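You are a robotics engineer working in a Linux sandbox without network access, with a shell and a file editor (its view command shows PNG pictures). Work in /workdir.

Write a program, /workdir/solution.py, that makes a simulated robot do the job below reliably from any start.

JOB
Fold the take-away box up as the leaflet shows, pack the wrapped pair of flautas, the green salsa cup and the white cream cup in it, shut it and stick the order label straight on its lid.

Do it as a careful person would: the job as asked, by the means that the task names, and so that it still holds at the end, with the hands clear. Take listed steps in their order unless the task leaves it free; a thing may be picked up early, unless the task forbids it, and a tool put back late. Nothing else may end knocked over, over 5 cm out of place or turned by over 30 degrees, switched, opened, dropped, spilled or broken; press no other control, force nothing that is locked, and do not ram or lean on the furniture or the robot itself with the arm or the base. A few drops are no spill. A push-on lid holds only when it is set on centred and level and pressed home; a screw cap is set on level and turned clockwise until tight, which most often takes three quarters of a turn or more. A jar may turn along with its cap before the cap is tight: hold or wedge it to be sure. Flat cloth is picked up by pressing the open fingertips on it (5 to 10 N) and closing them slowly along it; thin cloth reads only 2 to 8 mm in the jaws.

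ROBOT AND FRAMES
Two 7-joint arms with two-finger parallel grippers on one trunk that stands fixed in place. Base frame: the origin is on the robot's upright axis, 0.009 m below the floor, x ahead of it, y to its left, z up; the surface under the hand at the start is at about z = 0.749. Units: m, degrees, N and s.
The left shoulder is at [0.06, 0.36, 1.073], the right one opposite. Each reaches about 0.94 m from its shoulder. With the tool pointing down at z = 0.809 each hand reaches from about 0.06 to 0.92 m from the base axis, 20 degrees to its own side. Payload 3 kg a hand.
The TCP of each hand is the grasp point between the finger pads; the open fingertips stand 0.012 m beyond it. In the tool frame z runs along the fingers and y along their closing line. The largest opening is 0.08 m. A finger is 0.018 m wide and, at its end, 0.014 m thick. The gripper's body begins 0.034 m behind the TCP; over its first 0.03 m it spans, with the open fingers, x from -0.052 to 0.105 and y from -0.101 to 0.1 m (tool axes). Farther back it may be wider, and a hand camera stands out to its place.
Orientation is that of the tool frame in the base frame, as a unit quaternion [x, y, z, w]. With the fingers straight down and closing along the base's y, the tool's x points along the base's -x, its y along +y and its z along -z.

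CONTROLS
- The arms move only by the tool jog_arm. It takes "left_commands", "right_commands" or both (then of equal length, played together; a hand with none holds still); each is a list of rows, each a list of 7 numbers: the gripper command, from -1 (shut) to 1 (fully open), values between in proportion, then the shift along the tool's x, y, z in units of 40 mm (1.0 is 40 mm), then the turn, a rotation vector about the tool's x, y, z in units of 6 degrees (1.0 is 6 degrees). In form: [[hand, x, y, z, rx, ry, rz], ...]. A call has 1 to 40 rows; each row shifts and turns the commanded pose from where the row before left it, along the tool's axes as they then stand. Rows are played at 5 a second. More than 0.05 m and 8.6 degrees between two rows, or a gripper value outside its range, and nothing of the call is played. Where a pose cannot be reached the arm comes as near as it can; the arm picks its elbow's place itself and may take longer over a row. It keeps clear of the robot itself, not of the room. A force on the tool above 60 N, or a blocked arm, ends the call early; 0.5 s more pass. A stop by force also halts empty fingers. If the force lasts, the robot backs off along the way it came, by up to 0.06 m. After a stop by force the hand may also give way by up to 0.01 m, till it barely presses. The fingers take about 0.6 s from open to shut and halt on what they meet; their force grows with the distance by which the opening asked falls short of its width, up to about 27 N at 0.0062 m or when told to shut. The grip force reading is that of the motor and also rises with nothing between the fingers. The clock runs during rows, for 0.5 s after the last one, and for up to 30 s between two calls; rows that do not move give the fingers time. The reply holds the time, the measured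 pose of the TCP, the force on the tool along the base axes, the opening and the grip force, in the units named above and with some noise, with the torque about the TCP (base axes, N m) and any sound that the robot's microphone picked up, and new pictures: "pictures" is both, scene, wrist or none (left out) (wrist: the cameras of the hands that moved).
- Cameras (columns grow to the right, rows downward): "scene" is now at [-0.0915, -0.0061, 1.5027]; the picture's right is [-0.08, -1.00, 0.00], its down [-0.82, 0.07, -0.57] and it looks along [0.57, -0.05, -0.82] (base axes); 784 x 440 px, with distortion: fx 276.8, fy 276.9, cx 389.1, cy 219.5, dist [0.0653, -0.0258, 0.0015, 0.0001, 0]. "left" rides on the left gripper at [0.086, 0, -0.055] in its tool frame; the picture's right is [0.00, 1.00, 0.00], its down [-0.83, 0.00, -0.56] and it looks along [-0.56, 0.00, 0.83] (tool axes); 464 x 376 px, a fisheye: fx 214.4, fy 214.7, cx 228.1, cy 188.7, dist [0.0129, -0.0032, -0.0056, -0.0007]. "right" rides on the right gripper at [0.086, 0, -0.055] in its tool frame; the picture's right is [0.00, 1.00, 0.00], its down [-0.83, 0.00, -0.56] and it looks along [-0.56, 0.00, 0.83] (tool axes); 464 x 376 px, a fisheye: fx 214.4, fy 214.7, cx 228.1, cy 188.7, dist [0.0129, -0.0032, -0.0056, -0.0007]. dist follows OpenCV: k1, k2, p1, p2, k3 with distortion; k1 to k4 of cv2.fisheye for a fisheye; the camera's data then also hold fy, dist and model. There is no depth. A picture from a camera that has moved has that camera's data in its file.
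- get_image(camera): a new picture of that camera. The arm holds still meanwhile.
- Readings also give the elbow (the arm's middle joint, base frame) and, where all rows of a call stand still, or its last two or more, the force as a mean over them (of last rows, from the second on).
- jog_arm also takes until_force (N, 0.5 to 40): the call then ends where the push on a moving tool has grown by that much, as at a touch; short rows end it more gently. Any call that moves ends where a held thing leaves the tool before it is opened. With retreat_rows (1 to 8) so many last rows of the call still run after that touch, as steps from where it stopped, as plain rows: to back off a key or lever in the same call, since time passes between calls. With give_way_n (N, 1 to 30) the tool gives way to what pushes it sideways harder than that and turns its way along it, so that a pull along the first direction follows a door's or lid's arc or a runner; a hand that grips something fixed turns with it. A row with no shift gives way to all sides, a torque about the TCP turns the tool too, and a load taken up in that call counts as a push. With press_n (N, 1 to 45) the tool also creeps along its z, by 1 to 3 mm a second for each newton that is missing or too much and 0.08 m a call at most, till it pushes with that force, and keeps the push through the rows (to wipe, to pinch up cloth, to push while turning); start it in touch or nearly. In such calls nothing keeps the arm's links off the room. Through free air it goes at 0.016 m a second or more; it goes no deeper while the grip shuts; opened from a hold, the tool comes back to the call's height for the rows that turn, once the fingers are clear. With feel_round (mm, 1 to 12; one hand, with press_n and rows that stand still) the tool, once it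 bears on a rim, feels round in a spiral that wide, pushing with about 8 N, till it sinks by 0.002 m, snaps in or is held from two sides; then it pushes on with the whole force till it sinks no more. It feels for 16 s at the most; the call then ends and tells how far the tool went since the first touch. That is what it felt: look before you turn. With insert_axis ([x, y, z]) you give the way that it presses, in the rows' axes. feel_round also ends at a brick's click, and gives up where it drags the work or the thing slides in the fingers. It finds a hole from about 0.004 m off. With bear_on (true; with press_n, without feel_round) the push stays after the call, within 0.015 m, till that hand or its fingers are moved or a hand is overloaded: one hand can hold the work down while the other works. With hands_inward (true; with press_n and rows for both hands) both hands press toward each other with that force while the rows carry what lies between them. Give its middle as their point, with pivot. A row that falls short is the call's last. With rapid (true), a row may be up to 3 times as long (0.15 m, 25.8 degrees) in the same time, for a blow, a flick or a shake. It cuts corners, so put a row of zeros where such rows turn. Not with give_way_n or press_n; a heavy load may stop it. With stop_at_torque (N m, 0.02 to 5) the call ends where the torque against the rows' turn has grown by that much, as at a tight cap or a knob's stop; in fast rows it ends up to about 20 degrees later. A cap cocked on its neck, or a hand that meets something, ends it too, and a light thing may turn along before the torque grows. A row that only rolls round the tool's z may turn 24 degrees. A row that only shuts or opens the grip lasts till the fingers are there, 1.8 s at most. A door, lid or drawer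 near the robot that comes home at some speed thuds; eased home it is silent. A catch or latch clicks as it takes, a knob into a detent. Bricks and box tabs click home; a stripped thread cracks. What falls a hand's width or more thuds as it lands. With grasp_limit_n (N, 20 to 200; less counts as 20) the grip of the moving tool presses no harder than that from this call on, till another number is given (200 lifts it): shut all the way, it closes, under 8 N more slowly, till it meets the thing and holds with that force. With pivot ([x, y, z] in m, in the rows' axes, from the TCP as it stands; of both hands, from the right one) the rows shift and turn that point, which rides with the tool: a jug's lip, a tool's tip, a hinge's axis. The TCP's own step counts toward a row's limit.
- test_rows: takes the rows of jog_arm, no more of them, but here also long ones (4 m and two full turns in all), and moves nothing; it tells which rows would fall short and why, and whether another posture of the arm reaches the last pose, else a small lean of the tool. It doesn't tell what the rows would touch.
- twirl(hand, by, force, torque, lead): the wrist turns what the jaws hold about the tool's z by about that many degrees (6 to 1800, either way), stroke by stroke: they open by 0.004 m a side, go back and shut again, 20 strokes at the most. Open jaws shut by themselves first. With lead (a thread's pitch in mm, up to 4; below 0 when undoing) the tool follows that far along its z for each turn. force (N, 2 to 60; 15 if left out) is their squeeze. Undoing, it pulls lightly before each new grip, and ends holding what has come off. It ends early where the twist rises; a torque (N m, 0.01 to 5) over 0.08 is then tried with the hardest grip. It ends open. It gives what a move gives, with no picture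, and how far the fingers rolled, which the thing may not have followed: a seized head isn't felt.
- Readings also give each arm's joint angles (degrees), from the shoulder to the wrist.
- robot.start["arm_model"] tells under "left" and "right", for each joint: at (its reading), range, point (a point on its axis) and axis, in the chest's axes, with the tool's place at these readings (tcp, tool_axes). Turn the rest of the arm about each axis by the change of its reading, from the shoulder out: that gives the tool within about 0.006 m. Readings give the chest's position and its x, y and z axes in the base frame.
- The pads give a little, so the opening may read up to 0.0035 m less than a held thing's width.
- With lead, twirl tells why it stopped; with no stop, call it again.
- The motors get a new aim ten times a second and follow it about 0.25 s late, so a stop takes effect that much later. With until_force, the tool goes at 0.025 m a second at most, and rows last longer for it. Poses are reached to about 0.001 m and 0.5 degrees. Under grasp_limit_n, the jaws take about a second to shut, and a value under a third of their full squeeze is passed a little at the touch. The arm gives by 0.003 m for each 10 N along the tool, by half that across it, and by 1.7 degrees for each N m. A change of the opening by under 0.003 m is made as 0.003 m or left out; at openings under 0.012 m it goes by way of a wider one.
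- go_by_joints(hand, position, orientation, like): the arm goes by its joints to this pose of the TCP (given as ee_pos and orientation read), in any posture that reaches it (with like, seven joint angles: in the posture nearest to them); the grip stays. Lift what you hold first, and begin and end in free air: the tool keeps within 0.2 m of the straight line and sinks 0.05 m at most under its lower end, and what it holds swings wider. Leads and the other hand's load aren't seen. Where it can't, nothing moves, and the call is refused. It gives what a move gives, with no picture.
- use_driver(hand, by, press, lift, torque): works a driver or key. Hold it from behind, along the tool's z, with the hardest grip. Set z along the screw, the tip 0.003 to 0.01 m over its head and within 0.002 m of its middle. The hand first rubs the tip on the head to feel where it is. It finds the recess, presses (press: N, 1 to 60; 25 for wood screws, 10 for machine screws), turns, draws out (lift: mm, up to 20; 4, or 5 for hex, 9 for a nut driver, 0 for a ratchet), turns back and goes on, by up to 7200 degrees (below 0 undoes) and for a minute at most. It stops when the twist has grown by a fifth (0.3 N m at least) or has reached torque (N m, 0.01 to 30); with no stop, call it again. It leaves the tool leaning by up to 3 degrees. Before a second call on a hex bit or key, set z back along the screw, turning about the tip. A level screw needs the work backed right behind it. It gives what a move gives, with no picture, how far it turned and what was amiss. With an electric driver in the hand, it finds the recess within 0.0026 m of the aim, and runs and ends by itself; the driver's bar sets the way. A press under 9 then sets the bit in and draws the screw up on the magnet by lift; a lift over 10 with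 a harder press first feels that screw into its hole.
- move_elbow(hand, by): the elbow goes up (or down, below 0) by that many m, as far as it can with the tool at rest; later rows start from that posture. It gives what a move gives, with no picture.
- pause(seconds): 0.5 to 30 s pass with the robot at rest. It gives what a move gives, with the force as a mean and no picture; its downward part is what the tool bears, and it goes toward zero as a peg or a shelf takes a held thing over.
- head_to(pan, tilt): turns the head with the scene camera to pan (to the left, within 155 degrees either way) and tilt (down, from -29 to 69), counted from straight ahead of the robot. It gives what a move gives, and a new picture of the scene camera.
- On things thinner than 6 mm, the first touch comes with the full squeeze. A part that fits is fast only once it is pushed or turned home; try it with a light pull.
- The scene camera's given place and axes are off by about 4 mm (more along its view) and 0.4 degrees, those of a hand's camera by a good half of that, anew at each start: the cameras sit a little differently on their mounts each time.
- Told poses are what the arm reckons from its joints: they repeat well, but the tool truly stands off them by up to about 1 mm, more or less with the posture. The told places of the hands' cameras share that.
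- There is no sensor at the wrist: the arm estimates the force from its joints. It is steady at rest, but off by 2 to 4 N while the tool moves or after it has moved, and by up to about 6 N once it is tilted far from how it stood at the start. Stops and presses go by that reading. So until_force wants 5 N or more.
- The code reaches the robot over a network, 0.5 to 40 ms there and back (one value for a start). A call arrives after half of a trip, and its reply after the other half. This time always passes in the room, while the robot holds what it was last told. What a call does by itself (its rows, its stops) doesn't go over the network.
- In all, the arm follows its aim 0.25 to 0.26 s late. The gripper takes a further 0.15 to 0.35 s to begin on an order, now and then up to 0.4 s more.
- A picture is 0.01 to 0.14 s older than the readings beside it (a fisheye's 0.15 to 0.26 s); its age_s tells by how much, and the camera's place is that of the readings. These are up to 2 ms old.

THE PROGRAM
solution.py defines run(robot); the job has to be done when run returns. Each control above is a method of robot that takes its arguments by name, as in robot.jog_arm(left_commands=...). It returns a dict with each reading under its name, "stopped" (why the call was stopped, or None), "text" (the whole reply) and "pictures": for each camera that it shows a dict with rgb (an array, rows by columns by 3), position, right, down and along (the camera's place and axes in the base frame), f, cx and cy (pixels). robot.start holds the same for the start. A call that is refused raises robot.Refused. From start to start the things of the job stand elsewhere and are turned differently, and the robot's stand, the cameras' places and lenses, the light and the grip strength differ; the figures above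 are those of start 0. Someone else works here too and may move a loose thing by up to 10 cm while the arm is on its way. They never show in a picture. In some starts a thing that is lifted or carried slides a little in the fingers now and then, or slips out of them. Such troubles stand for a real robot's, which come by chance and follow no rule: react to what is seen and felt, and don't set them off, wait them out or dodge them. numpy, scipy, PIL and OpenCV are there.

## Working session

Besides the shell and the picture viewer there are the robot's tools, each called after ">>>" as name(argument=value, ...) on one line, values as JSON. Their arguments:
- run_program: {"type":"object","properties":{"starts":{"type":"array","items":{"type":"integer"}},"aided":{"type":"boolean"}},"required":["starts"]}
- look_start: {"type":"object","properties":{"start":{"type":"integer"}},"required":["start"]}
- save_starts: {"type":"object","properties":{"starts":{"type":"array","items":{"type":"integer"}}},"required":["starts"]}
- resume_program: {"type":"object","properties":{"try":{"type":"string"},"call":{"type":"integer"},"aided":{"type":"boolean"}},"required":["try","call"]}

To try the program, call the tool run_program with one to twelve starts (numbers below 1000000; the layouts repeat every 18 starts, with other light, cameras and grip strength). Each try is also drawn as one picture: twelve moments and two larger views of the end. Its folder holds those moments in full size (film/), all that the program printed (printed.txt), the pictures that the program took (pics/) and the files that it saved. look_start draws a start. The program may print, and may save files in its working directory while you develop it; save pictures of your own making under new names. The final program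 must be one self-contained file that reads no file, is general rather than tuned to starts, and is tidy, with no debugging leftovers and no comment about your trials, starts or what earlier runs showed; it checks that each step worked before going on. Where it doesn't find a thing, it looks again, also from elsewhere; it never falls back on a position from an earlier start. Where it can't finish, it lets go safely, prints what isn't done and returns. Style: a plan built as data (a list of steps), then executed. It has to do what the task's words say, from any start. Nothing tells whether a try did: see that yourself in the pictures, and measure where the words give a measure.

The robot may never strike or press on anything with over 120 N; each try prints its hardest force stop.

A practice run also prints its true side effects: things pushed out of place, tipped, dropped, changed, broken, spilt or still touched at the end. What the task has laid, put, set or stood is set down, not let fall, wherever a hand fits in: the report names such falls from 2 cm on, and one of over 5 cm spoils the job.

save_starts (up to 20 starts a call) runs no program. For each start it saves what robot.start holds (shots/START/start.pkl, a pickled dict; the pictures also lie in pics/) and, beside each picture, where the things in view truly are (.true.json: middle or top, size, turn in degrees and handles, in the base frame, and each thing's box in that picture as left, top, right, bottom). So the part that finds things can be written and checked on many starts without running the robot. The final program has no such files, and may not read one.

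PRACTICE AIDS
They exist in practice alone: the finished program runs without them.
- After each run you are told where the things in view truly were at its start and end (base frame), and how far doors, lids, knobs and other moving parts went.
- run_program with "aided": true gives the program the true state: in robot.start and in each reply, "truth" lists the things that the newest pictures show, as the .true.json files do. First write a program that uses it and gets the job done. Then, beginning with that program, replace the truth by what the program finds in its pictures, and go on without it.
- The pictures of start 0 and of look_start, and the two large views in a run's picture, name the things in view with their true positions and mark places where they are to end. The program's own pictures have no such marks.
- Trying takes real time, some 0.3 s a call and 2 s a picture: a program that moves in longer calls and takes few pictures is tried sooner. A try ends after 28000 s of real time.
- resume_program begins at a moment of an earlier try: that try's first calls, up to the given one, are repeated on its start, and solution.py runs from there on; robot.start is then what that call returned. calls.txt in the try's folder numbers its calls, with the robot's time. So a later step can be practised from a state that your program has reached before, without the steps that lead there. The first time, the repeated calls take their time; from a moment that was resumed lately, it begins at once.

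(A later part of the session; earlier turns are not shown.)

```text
truly, at the end (base frame, m): order label middle [0.45, -0.057, 0.803], turned -91.0 degrees; take-away box right wall top middle [0.45, -0.115, 0.803], turned to 87.0 degrees (shut 90.0, open 0.0); take-away box lid middle [0.451, -0.02, 0.801], turned to 91.5 degrees (shut 90.0, open 0.0); take-away box left wall top middle [0.45, 0.075, 0.803], turned to 89.3 degrees (shut 90.0, open 0.0); take-away box back wall middle [0.511, -0.02, 0.772], turned to 90.7 degrees (shut 90.0, open 0.0); take-away box right outer wall middle [0.45, -0.118, 0.772], turned to 89.6 degrees (shut 90.0, open 0.0); take-away box right lid wing middle [0.451, -0.107, 0.777], turned to 89.1 degrees (shut 90.0, open 0.0); take-away box right inner wall middle [0.45, -0.111, 0.772], turned to 92.3 degrees (shut 90.0, open 0.0); take-away box left inner wall middle [0.45, 0.071, 0.772], turned to 90.0 degrees (shut 90.0, open 0.0); take-away box left outer wall middle [0.45, 0.079, 0.772], turned to 89.6 degrees (shut 90.0, open 0.0); take-away box tuck flap middle [0.392, -0.02, 0.77], turned to 88.1 degrees (shut 90.0, open 0.0); take-away box front wall middle [0.388, -0.02, 0.771], turned to 89.4 degrees (shut 90.0, open 0.0); label feeder middle [0.514, -0.489, 0.776], turned -126.0 degrees; pink prep board middle [0.519, 0.251, 0.743], turned -94.0 degrees
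truly, parts that move: take-away box right outer wall turns from 90 (shut) to 0 (open) degrees: 0 at the start, -0.2 to 90.8 on the way, 89.6 at the end; take-away box right back ear turns from 90 (shut) to 0 (open) degrees: 0 at the start, 0 to 133 on the way, 89.5 at the end; take-away box right wall top turns from 90 (shut) to 0 (open) degrees: 0 at the start, 0 to 99.3 on the way, 87 at the end; take-away box right inner wall turns from 90 (shut) to 0 (open) degrees: 0 at the start, 0 to 110.4 on the way, 92.3 at the end; take-away box back wall turns from 90 (shut) to 0 (open) degrees: -0 at the start, -0 to 132.2 on the way, 90.7 at the end; take-away box right front ear turns from 90 (shut) to 0 (open) degrees: -0 at the start, -0 to 139.4 on the way, 89.5 at the end; take-away box right lid wing turns from 90 (shut) to 0 (open) degrees: 0 at the start, 0 to 145.3 on the way, 89.1 at the end; take-away box left inner wall turns from 90 (shut) to 0 (open) degrees: 0 at the start, 0 to 110.7 on the way, 90 at the end
The box is folded, packed, shut and labelled.

start 137: the program ran to its end; ended at 807 s after 549 calls; force stops 0; side effects: none; picture: runs/179_start137/film.png
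truly, at the start (base frame, m): take-away box middle [0.479, 0.01, 0.746], turned -138.0 degrees; wrapped pair of flautas middle [0.495, 0.356, 0.766], turned -100.0 degrees; take-away box inside top [0.482, 0.007, 0.748], turned -138.0 degrees; green salsa cup middle [0.403, 0.411, 0.766], turned -100.0 degrees; white cream cup middle [0.39, 0.335, 0.766], turned -100.0 degrees; order label middle [0.518, -0.478, 0.82], turned -58.0 degrees; pink prep board middle [0.438, 0.366, 0.749], turned -100.0 degrees; take-away box lid middle [0.603, -0.127, 0.746], turned to 0.0 degrees (shut 90.0, open 0.0); take-away box tuck flap middle [0.661, -0.193, 0.746], turned to -0.0 degrees (shut 90.0, open 0.0); take-away box left front ear middle [0.509, 0.16, 0.746], turned to -0.0 degrees (shut 90.0, open 0.0); take-away box back wall middle [0.542, -0.059, 0.746], turned to -0.0 degrees (shut 90.0, open 0.0); take-away box right lid wing middle [0.521, -0.202, 0.746], turned to 0.0 degrees (shut 90.0, open 0.0); take-away box left lid wing middle [0.685, -0.054, 0.746], turned to 0.0 degrees (shut 90.0, open 0.0); take-away box right back ear middle [0.45, -0.14, 0.746], turned to 0.0 degrees (shut 90.0, open 0.0); take-away box left back ear middle [0.632, 0.023, 0.746], turned to 0.0 degrees (shut 90.0, open 0.0); take-away box front wall middle [0.417, 0.079, 0.746], turned to 0.0 degrees (shut 90.0, open 0.0)
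truly, at the end (base frame, m): order label middle [0.449, -0.057, 0.809], turned -90.0 degrees; take-away box right wall top middle [0.448, -0.116, 0.809], turned to 91.9 degrees (shut 90.0, open 0.0); take-away box lid middle [0.448, -0.02, 0.807], turned to 91.5 degrees (shut 90.0, open 0.0); take-away box left wall top middle [0.446, 0.075, 0.809], turned to 91.2 degrees (shut 90.0, open 0.0); take-away box back wall middle [0.508, -0.02, 0.778], turned to 90.8 degrees (shut 90.0, open 0.0); take-away box right outer wall middle [0.449, -0.119, 0.778], turned to 89.6 degrees (shut 90.0, open 0.0); take-away box right lid wing middle [0.449, -0.108, 0.783], turned to 89.1 degrees (shut 90.0, open 0.0); take-away box right inner wall middle [0.448, -0.112, 0.778], turned to 87.4 degrees (shut 90.0, open 0.0); take-away box left inner wall middle [0.446, 0.071, 0.778], turned to 88.1 degrees (shut 90.0, open 0.0); take-away box left outer wall middle [0.446, 0.078, 0.778], turned to 89.6 degrees (shut 90.0, open 0.0); take-away box tuck flap middle [0.389, -0.021, 0.776], turned to 88.1 degrees (shut 90.0, open 0.0); take-away box front wall middle [0.385, -0.021, 0.777], turned to 89.4 degrees (shut 90.0, open 0.0); label feeder middle [0.54, -0.464, 0.782], turned -58.0 degrees; pink prep board middle [0.438, 0.366, 0.749], turned -100.0 degrees
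truly, parts that move: take-away box lid turns from 90 (shut) to 0 (open) degrees: 0 at the start, -100.1 to 91.5 on the way, 91.5 at the end; take-away box tuck flap turns from 90 (shut) to 0 (open) degrees: -0 at the start, -0 to 124.1 on the way, 88.1 at the end; take-away box left front ear turns from 90 (shut) to 0 (open) degrees: -0 at the start, -0 to 140.8 on the way, 89.5 at the end; take-away box back wall turns from 90 (shut) to 0 (open) degrees: -0 at the start, -0 to 134.4 on the way, 90.8 at the end; take-away box right lid wing turns from 90 (shut) to 0 (open) degrees: 0 at the start, -0.6 to 147.9 on the way, 89.1 at the end; take-away box left lid wing turns from 90 (shut) to 0 (open) degrees: 0 at the start, -4.1 to 143.8 on the way, 89.1 at the end; take-away box right back ear turns from 90 (shut) to 0 (open) degrees: 0 at the start, 0 to 128.3 on the way, 89.5 at the end; take-away box left back ear turns from 90 (shut) to 0 (open) degrees: 0 at the start, 0 to 138.8 on the way, 89.5 at the end
Trying to pack the salsa cup: the salsa cup did not come along
The box is folded, packed, shut and labelled.

start 138: the program ran to its end; ended at 758 s after 503 calls; force stops 0; side effects: none; picture: runs/179_start138/film.png
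truly, at the start (base frame, m): take-away box middle [0.587, -0.03, 0.735], turned -119.0 degrees; wrapped pair of flautas middle [0.617, 0.378, 0.754], turned -74.0 degrees; take-away box inside top [0.591, -0.032, 0.736], turned -119.0 degrees; green salsa cup middle [0.517, 0.39, 0.754], turned -74.0 degrees; white cream cup middle [0.538, 0.314, 0.754], turned -74.0 degrees; order label middle [0.573, -0.389, 0.809], turned -72.0 degrees; take-away box right back ear middle [0.608, -0.182, 0.735], turned to 0.0 degrees (shut 90.0, open 0.0); take-away box back wall middle [0.669, -0.075, 0.735], turned to -0.0 degrees (shut 90.0, open 0.0); pink prep board middle [0.565, 0.363, 0.737], turned -74.0 degrees; take-away box right lid wing middle [0.696, -0.217, 0.735], turned to 0.0 degrees (shut 90.0, open 0.0); take-away box lid middle [0.749, -0.119, 0.735], turned to -0.0 degrees (shut 90.0, open 0.0); take-away box right outer wall middle [0.524, -0.144, 0.735], turned to 0.0 degrees (shut 90.0, open 0.0); take-away box right wall top middle [0.507, -0.175, 0.735], turned to 0.0 degrees (shut 90.0, open 0.0); take-away box right inner wall middle [0.491, -0.205, 0.735], turned to 0.0 degrees (shut 90.0, open 0.0); take-away box tuck flap middle [0.825, -0.162, 0.735], turned to -0.0 degrees (shut 90.0, open 0.0); take-away box left inner wall middle [0.683, 0.144, 0.735], turned to 0.0 degrees (shut 90.0, open 0.0)
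truly, at the end (base frame, m): order label middle [0.517, -0.021, 0.797], turned -90.0 degrees; take-away box right wall top middle [0.517, -0.08, 0.798], turned to 88.0 degrees (shut 90.0, open 0.0); take-away box lid middle [0.517, 0.016, 0.796], turned to 91.5 degrees (shut 90.0, open 0.0); take-away box left wall top middle [0.516, 0.111, 0.798], turned to 91.7 degrees (shut 90.0, open 0.0); take-away box back wall middle [0.578, 0.016, 0.767], turned to 90.7 degrees (shut 90.0, open 0.0); take-away box right outer wall middle [0.517, -0.083, 0.767], turned to 89.6 degrees (shut 90.0, open 0.0); take-away box right lid wing middle [0.518, -0.072, 0.772], turned to 89.1 degrees (shut 90.0, open 0.0); take-away box right inner wall middle [0.517, -0.076, 0.767], turned to 91.3 degrees (shut 90.0, open 0.0); take-away box left inner wall middle [0.516, 0.107, 0.767], turned to 87.7 degrees (shut 90.0, open 0.0); take-away box left outer wall middle [0.516, 0.114, 0.767], turned to 89.6 degrees (shut 90.0, open 0.0); take-away box tuck flap middle [0.458, 0.015, 0.765], turned to 88.1 degrees (shut 90.0, open 0.0); take-away box front wall middle [0.455, 0.015, 0.766], turned to 89.4 degrees (shut 90.0, open 0.0); label feeder middle [0.597, -0.381, 0.771], turned -72.0 degrees; pink prep board middle [0.566, 0.366, 0.737], turned -75.0 degrees; box leaflet middle [0.983, 0.065, 0.866], turned -90.0 degrees
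truly, parts that move: take-away box right back ear turns from 90 (shut) to 0 (open) degrees: 0 at the start, 0 to 134 on the way, 89.5 at the end; take-away box back wall turns from 90 (shut) to 0 (open) degrees: -0 at the start, -0 to 135.6 on the way, 90.7 at the end; take-away box right lid wing turns from 90 (shut) to 0 (open) degrees: 0 at the start, 0 to 147.3 on the way, 89.1 at the end; take-away box lid turns from 90 (shut) to 0 (open) degrees: -0 at the start, -99.5 to 91.5 on the way, 91.5 at the end; take-away box right outer wall turns from 90 (shut) to 0 (open) degrees: 0 at the start, 0 to 90.8 on the way, 89.6 at the end; take-away box right wall top turns from 90 (shut) to 0 (open) degrees: 0 at the start, 0 to 98.9 on the way, 88 at the end; take-away box right inner wall turns from 90 (shut) to 0 (open) degrees: 0 at the start, 0 to 110.9 on the way, 91.3 at the end; take-away box tuck flap turns from 90 (shut) to 0 (open) degrees: -0 at the start, -0 to 124.2 on the way, 88.1 at the end
The box is folded, packed, shut and labelled.

start 139: the program ran to its end; ended at 763 s after 507 calls; force stops 0; side effects: none; picture: runs/179_start139/film.png
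truly, at the start (base frame, m): take-away box middle [0.533, 0.114, 0.746], turned -134.0 degrees; wrapped pair of flautas middle [0.499, 0.517, 0.765], turned -22.0 degrees; take-away box inside top [0.536, 0.111, 0.748], turned -134.0 degrees; green salsa cup middle [0.428, 0.448, 0.765], turned -22.0 degrees; white cream cup middle [0.502, 0.417, 0.765], turned -22.0 degrees; order label middle [0.533, -0.37, 0.82], turned -63.0 degrees; pink prep board middle [0.48, 0.468, 0.749], turned -22.0 degrees; take-away box right inner wall middle [0.396, -0.03, 0.746], turned to 0.0 degrees (shut 90.0, open 0.0); take-away box right wall top middle [0.419, -0.005, 0.746], turned to 0.0 degrees (shut 90.0, open 0.0); take-away box left front ear middle [0.551, 0.266, 0.746], turned to -0.0 degrees (shut 90.0, open 0.0); take-away box right outer wall middle [0.443, 0.02, 0.746], turned to 0.0 degrees (shut 90.0, open 0.0); take-away box right back ear middle [0.515, -0.038, 0.746], turned to 0.0 degrees (shut 90.0, open 0.0); take-away box front wall middle [0.466, 0.178, 0.746], turned to 0.0 degrees (shut 90.0, open 0.0); take-away box right front ear middle [0.382, 0.089, 0.746], turned to -0.0 degrees (shut 90.0, open 0.0); take-away box right lid wing middle [0.591, -0.094, 0.746], turned to 0.0 degrees (shut 90.0, open 0.0); take-away box left outer wall middle [0.622, 0.208, 0.746], turned to 0.0 degrees (shut 90.0, open 0.0)
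truly, at the end (base frame, m): order label middle [0.459, -0.032, 0.809], turned -89.0 degrees; take-away box right wall top middle [0.458, -0.095, 0.809], turned to 92.1 degrees (shut 90.0, open 0.0); take-away box lid middle [0.457, 0.001, 0.807], turned to 91.5 degrees (shut 90.0, open 0.0); take-away box left wall top middle [0.455, 0.096, 0.809], turned to 91.9 degrees (shut 90.0, open 0.0); take-away box right outer wall middle [0.458, -0.098, 0.778], turned to 89.6 degrees (shut 90.0, open 0.0); take-away box back wall middle [0.518, 0.002, 0.778], turned to 90.7 degrees (shut 90.0, open 0.0); take-away box right lid wing middle [0.459, -0.087, 0.784], turned to 89.0 degrees (shut 90.0, open 0.0); take-away box right inner wall middle [0.458, -0.091, 0.778], turned to 87.2 degrees (shut 90.0, open 0.0); take-away box left inner wall middle [0.455, 0.092, 0.778], turned to 87.4 degrees (shut 90.0, open 0.0); take-away box left outer wall middle [0.455, 0.099, 0.778], turned to 89.6 degrees (shut 90.0, open 0.0); take-away box tuck flap middle [0.398, 0.0, 0.777], turned to 88.1 degrees (shut 90.0, open 0.0); take-away box front wall middle [0.395, -0.001, 0.778], turned to 89.4 degrees (shut 90.0, open 0.0); label feeder middle [0.556, -0.358, 0.782], turned -63.0 degrees; box leaflet middle [0.944, 0.131, 0.878], turned -86.0 degrees
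truly, parts that move: take-away box right inner wall turns from 90 (shut) to 0 (open) degrees: 0 at the start, 0 to 107.9 on the way, 87.2 at the end; take-away box right wall top turns from 90 (shut) to 0 (open) degrees: 0 at the start, 0 to 99.2 on the way, 92.1 at the end; take-away box left front ear turns from 90 (shut) to 0 (open) degrees: -0 at the start, -0 to 140 on the way, 89.5 at the end; take-away box right outer wall turns from 90 (shut) to 0 (open) degrees: 0 at the start, 0 to 90.6 on the way, 89.6 at the end; take-away box right back ear turns from 90 (shut) to 0 (open) degrees: 0 at the start, 0 to 130.9 on the way, 89.5 at the end; take-away box front wall turns from 90 (shut) to 0 (open) degrees: 0 at the start, -13.8 to 89.8 on the way, 89.4 at the end; take-away box right front ear turns from 90 (shut) to 0 (open) degrees: -0 at the start, -0 to 140 on the way, 89.5 at the end; take-away box right lid wing turns from 90 (shut) to 0 (open) degrees: 0 at the start, 0 to 145.2 on the way, 89 at the end
The box is folded, packed, shut and labelled.

start 140: the program ran to its end; ended at 751 s after 506 calls; force stops 0; side effects: none; picture: runs/179_start140/film.png
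truly, at the start (base frame, m): take-away box middle [0.506, -0.002, 0.741], turned -96.0 degrees; wrapped pair of flautas middle [0.502, 0.328, 0.76], turned -78.0 degrees; take-away box inside top [0.509, -0.002, 0.743], turned -96.0 degrees; green salsa cup middle [0.4, 0.346, 0.76], turned -78.0 degrees; white cream cup middle [0.415, 0.272, 0.76], turned -78.0 degrees; order label middle [0.583, -0.401, 0.815], turned -75.0 degrees; striped tortilla cloth middle [0.669, 0.491, 0.758], its own corners [[0.778, 0.464, 0.744], [0.72, 0.539, 0.747], [0.624, 0.459, 0.747], [0.707, 0.49, 0.762]], 19% lying open; pink prep board middle [0.447, 0.317, 0.743], turned -78.0 degrees; take-away box left inner wall middle [0.528, 0.196, 0.741], turned to 0.0 degrees (shut 90.0, open 0.0); take-away box left wall top middle [0.524, 0.162, 0.741], turned to 0.0 degrees (shut 90.0, open 0.0); take-away box right front ear middle [0.401, -0.113, 0.741], turned to -0.0 degrees (shut 90.0, open 0.0); take-away box front wall middle [0.413, 0.008, 0.741], turned to 0.0 degrees (shut 90.0, open 0.0); take-away box right outer wall middle [0.491, -0.131, 0.741], turned to 0.0 degrees (shut 90.0, open 0.0); take-away box right wall top middle [0.487, -0.166, 0.741], turned to 0.0 degrees (shut 90.0, open 0.0); take-away box left outer wall middle [0.52, 0.127, 0.741], turned to 0.0 degrees (shut 90.0, open 0.0); take-away box right inner wall middle [0.483, -0.2, 0.741], turned to 0.0 degrees (shut 90.0, open 0.0)
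truly, at the end (base frame, m): order label middle [0.449, -0.056, 0.804], turned -91.0 degrees; take-away box right wall top middle [0.449, -0.116, 0.804], turned to 90.9 degrees (shut 90.0, open 0.0); take-away box lid middle [0.45, -0.021, 0.802], turned to 91.5 degrees (shut 90.0, open 0.0); take-away box left wall top middle [0.449, 0.074, 0.804], turned to 91.2 degrees (shut 90.0, open 0.0); take-away box back wall middle [0.51, -0.021, 0.773], turned to 90.7 degrees (shut 90.0, open 0.0); take-away box right outer wall middle [0.449, -0.12, 0.773], turned to 89.6 degrees (shut 90.0, open 0.0); take-away box right lid wing middle [0.45, -0.109, 0.778], turned to 89.0 degrees (shut 90.0, open 0.0); take-away box right inner wall middle [0.449, -0.113, 0.773], turned to 88.4 degrees (shut 90.0, open 0.0); take-away box left inner wall middle [0.449, 0.07, 0.773], turned to 88.1 degrees (shut 90.0, open 0.0); take-away box left outer wall middle [0.449, 0.077, 0.773], turned to 89.6 degrees (shut 90.0, open 0.0); take-away box tuck flap middle [0.39, -0.021, 0.771], turned to 88.1 degrees (shut 90.0, open 0.0); take-away box front wall middle [0.387, -0.021, 0.772], turned to 89.4 degrees (shut 90.0, open 0.0); label feeder middle [0.608, -0.395, 0.777], turned -75.0 degrees; pink prep board middle [0.447, 0.318, 0.743], turned -79.0 degrees; box leaflet middle [0.905, 0.101, 0.872], turned -89.0 degrees
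truly, parts that move: take-away box left inner wall turns from 90 (shut) to 0 (open) degrees: 0 at the start, 0 to 108.5 on the way, 88.1 at the end; take-away box left wall top turns from 90 (shut) to 0 (open) degrees: 0 at the start, 0 to 98.7 on the way, 91.2 at the end; take-away box right front ear turns from 90 (shut) to 0 (open) degrees: -0 at the start, -0 to 143 on the way, 89.5 at the end; take-away box front wall turns from 90 (shut) to 0 (open) degrees: 0 at the start, -14.3 to 89.7 on the way, 89.4 at the end; take-away box right outer wall turns from 90 (shut) to 0 (open) degrees: 0 at the start, -0.2 to 90.7 on the way, 89.6 at the end; take-away box right wall top turns from 90 (shut) to 0 (open) degrees: 0 at the start, 0 to 99.2 on the way, 90.9 at the end; take-away box left outer wall turns from 90 (shut) to 0 (open) degrees: 0 at the start, -1.8 to 90.4 on the way, 89.6 at the end; take-away box right inner wall turns from 90 (shut) to 0 (open) degrees: 0 at the start, 0 to 107.1 on the way, 88.4 at the end
The box is folded, packed, shut and labelled.

start 141: the program ran to its end; ended at 774 s after 513 calls; force stops 0; side effects: none; picture: runs/179_start141/film.png
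truly, at the start (base frame, m): take-away box middle [0.488, -0.171, 0.737], turned -62.0 degrees; wrapped pair of flautas middle [0.589, 0.214, 0.757], turned 85.0 degrees; take-away box inside top [0.492, -0.169, 0.739], turned -62.0 degrees; green salsa cup middle [0.679, 0.163, 0.756], turned 85.0 degrees; white cream cup middle [0.686, 0.249, 0.756], turned 85.0 degrees; order label middle [0.495, -0.491, 0.811], turned -102.0 degrees; take-away box right front ear middle [0.466, -0.322, 0.737], turned to -0.0 degrees (shut 90.0, open 0.0); take-away box right outer wall middle [0.55, -0.285, 0.737], turned to 0.0 degrees (shut 90.0, open 0.0); take-away box right wall top middle [0.566, -0.316, 0.737], turned to 0.0 degrees (shut 90.0, open 0.0); pink prep board middle [0.643, 0.209, 0.74], turned 85.0 degrees; take-away box right inner wall middle [0.583, -0.346, 0.737], turned to 0.0 degrees (shut 90.0, open 0.0); take-away box front wall middle [0.407, -0.215, 0.737], turned to 0.0 degrees (shut 90.0, open 0.0); take-away box right back ear middle [0.627, -0.235, 0.737], turned to 0.0 degrees (shut 90.0, open 0.0); label feeder middle [0.52, -0.497, 0.773], turned -102.0 degrees; take-away box left lid wing middle [0.599, 0.014, 0.737], turned to 0.0 degrees (shut 90.0, open 0.0); take-away box back wall middle [0.57, -0.127, 0.737], turned to -0.0 degrees (shut 90.0, open 0.0)
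truly, at the end (base frame, m): order label middle [0.457, -0.057, 0.8], turned -91.0 degrees; take-away box right wall top middle [0.456, -0.117, 0.8], turned to 88.9 degrees (shut 90.0, open 0.0); take-away box lid middle [0.457, -0.022, 0.798], turned to 91.5 degrees (shut 90.0, open 0.0); take-away box left wall top middle [0.456, 0.074, 0.8], turned to 88.9 degrees (shut 90.0, open 0.0); take-away box back wall middle [0.517, -0.022, 0.769], turned to 90.7 degrees (shut 90.0, open 0.0); take-away box right outer wall middle [0.456, -0.12, 0.769], turned to 89.6 degrees (shut 90.0, open 0.0); take-away box right lid wing middle [0.457, -0.109, 0.775], turned to 89.1 degrees (shut 90.0, open 0.0); take-away box right inner wall middle [0.456, -0.113, 0.769], turned to 90.4 degrees (shut 90.0, open 0.0); take-away box left inner wall middle [0.456, 0.07, 0.769], turned to 90.5 degrees (shut 90.0, open 0.0); take-away box left outer wall middle [0.456, 0.077, 0.769], turned to 89.6 degrees (shut 90.0, open 0.0); take-away box tuck flap middle [0.398, -0.022, 0.768], turned to 88.1 degrees (shut 90.0, open 0.0); take-away box front wall middle [0.394, -0.022, 0.769], turned to 89.4 degrees (shut 90.0, open 0.0); pink prep board middle [0.644, 0.211, 0.74], turned 85.0 degrees; label feeder middle [0.52, -0.497, 0.773], turned -102.0 degrees
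truly, parts that move: take-away box right front ear turns from 90 (shut) to 0 (open) degrees: -0 at the start, -0 to 140.4 on the way, 89.5 at the end; take-away box right outer wall turns from 90 (shut) to 0 (open) degrees: 0 at the start, -0.2 to 90.7 on the way, 89.6 at the end; take-away box right wall top turns from 90 (shut) to 0 (open) degrees: 0 at the start, 0 to 99.3 on the way, 88.9 at the end; take-away box right inner wall turns from 90 (shut) to 0 (open) degrees: 0 at the start, 0 to 106.9 on the way, 90.4 at the end; take-away box front wall turns from 90 (shut) to 0 (open) degrees: 0 at the start, -13.9 to 89.6 on the way, 89.4 at the end; take-away box right back ear turns from 90 (shut) to 0 (open) degrees: 0 at the start, 0 to 132.9 on the way, 89.5 at the end; take-away box left lid wing turns from 90 (shut) to 0 (open) degrees: 0 at the start, -4.9 to 146.1 on the way, 89.1 at the end; take-away box back wall turns from 90 (shut) to 0 (open) degrees: -0 at the start, -0 to 134.9 on the way, 90.7 at the end
The box is folded, packed, shut and labelled.

start 142: the program ran to its end; ended at 670 s after 447 calls; force stops 0; side effects: none; picture: runs/179_start142/film.png
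truly, at the start (base frame, m): take-away box middle [0.429, -0.102, 0.738], turned -96.0 degrees; wrapped pair of flautas middle [0.469, 0.309, 0.757], turned -12.0 degrees; take-away box inside top [0.433, -0.103, 0.739], turned -96.0 degrees; green salsa cup middle [0.41, 0.23, 0.758], turned -12.0 degrees; white cream cup middle [0.49, 0.213, 0.758], turned -12.0 degrees; order label middle [0.426, -0.557, 0.811], turned -72.0 degrees; take-away box right lid wing middle [0.602, -0.232, 0.738], turned to 0.0 degrees (shut 90.0, open 0.0); take-away box right back ear middle [0.507, -0.234, 0.738], turned to 0.0 degrees (shut 90.0, open 0.0); take-away box lid middle [0.613, -0.122, 0.738], turned to -0.0 degrees (shut 90.0, open 0.0); take-away box tuck flap middle [0.7, -0.132, 0.738], turned to -0.0 degrees (shut 90.0, open 0.0); take-away box back wall middle [0.522, -0.112, 0.738], turned to -0.0 degrees (shut 90.0, open 0.0); take-away box right outer wall middle [0.415, -0.232, 0.738], turned to 0.0 degrees (shut 90.0, open 0.0); take-away box right wall top middle [0.412, -0.266, 0.738], turned to 0.0 degrees (shut 90.0, open 0.0); take-away box right inner wall middle [0.408, -0.3, 0.738], turned to 0.0 degrees (shut 90.0, open 0.0); pink prep board middle [0.458, 0.258, 0.74], turned -12.0 degrees; take-away box left lid wing middle [0.625, -0.013, 0.738], turned to 0.0 degrees (shut 90.0, open 0.0)
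truly, at the end (base frame, m): green salsa cup middle [0.439, -0.072, 0.753], turned 22.0 degrees; order label middle [0.426, -0.557, 0.811], turned -72.0 degrees; take-away box right wall top middle [0.466, -0.11, 0.801], turned to 90.1 degrees (shut 90.0, open 0.0); take-away box right lid wing middle [0.463, -0.103, 0.789], turned to 88.7 degrees (shut 90.0, open 0.0); take-away box right outer wall middle [0.466, -0.114, 0.77], turned to 89.6 degrees (shut 90.0, open 0.0); take-away box lid middle [0.468, -0.015, 0.812], turned to 78.3 degrees (shut 90.0, open 0.0); take-away box left wall top middle [0.467, 0.08, 0.801], turned to 89.2 degrees (shut 90.0, open 0.0); take-away box tuck flap middle [0.409, -0.015, 0.795], turned to 98.8 degrees (shut 90.0, open 0.0); take-away box left lid wing middle [0.463, 0.073, 0.789], turned to 88.8 degrees (shut 90.0, open 0.0); take-away box front wall middle [0.405, -0.015, 0.769], turned to 89.3 degrees (shut 90.0, open 0.0); take-away box left outer wall middle [0.467, 0.084, 0.77], turned to 89.6 degrees (shut 90.0, open 0.0); take-away box back wall middle [0.528, -0.015, 0.769], turned to 90.8 degrees (shut 90.0, open 0.0); pink prep board middle [0.458, 0.258, 0.74], turned -12.0 degrees; striped tortilla cloth middle [0.695, 0.37, 0.754], its own corners [[0.8, 0.332, 0.74], [0.75, 0.413, 0.743], [0.646, 0.344, 0.744], [0.732, 0.366, 0.759]], 19% lying open; label feeder middle [0.451, -0.549, 0.774], turned -72.0 degrees; box leaflet middle [0.892, -0.057, 0.869], turned -93.0 degrees
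truly, parts that move: take-away box right lid wing turns from 90 (shut) to 0 (open) degrees: 0 at the start, -0.4 to 145.2 on the way, 88.7 at the end; take-away box right back ear turns from 90 (shut) to 0 (open) degrees: 0 at the start, 0 to 131.8 on the way, 89.5 at the end; take-away box lid turns from 90 (shut) to 0 (open) degrees: -0 at the start, -99 to 79.8 on the way, 78.3 at the end; take-away box tuck flap turns from 90 (shut) to 0 (open) degrees: -0 at the start, -0 to 123.7 on the way, 98.8 at the end; take-away box back wall turns from 90 (shut) to 0 (open) degrees: -0 at the start, -0 to 135 on the way, 90.8 at the end; take-away box right outer wall turns from 90 (shut) to 0 (open) degrees: 0 at the start, 0 to 90.8 on the way, 89.6 at the end; take-away box right wall top turns from 90 (shut) to 0 (open) degrees: 0 at the start, 0 to 99.2 on the way, 90.1 at the end; take-away box right inner wall turns from 90 (shut) to 0 (open) degrees: 0 at the start, 0 to 108.5 on the way, 89.2 at the end
Trying to shut the lid: the lid springs open
Trying to shut the lid: the lid springs open
Trying to shut the lid: the lid springs open
Not done: shut the lid, check the lid, take the label, lay the label, press the label, check the lid
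```

```bash
cd /workdir && ls runs | tail -20 && cat runs/179_start142/printed.txt && ls runs/179_start142 && ls runs/179_start142/pics | tail -60 && wc -l runs/179_start142/calls.txt
```

```text
174_start126
174_start127
174_start128
174_start129
175_start122
176_start122
177_start122
178_start122
179_start131
179_start132
179_start133
179_start134
179_start135
179_start136
179_start137
179_start138
179_start139
179_start140
179_start141
179_start142
Trying to shut the lid: the lid springs open
Trying to shut the lid: the lid springs open
Trying to shut the lid: the lid springs open
Not done: shut the lid, check the lid, take the label, lay the label, press the label, check the lid
calls.txt
film
film.png
pics
printed.txt
solution.py
319_left.json
319_left.png
322_left.json
322_left.png
325_left.json
325_left.png
344_left.json
344_left.png
347_right.json
347_right.png
360_left.json
360_left.png
364_left.json
364_left.png
371_left.json
371_left.png
375_left.json
375_left.png
378_left.json
378_left.png
382_left.json
382_left.png
400_left.json
400_left.png
403_right.json
403_right.png
416_left.json
416_left.png
419_left.json
419_left.png
420_right.json
420_right.png
423_left.json
423_left.png
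424_right.json
424_right.png
437_left.json
437_left.png
450_right.json
450_right.png
462_left.json
462_left.png
463_right.json
463_right.png
467_left.json
467_left.png
468_right.json
468_right.png
480_left.json
480_left.png
481_right.json
481_right.png
484_left.json
484_left.png
485_right.json
485_right.png
493_left.json
493_left.png
494_right.json
494_right.png
447 runs/179_start142/calls.txt
```

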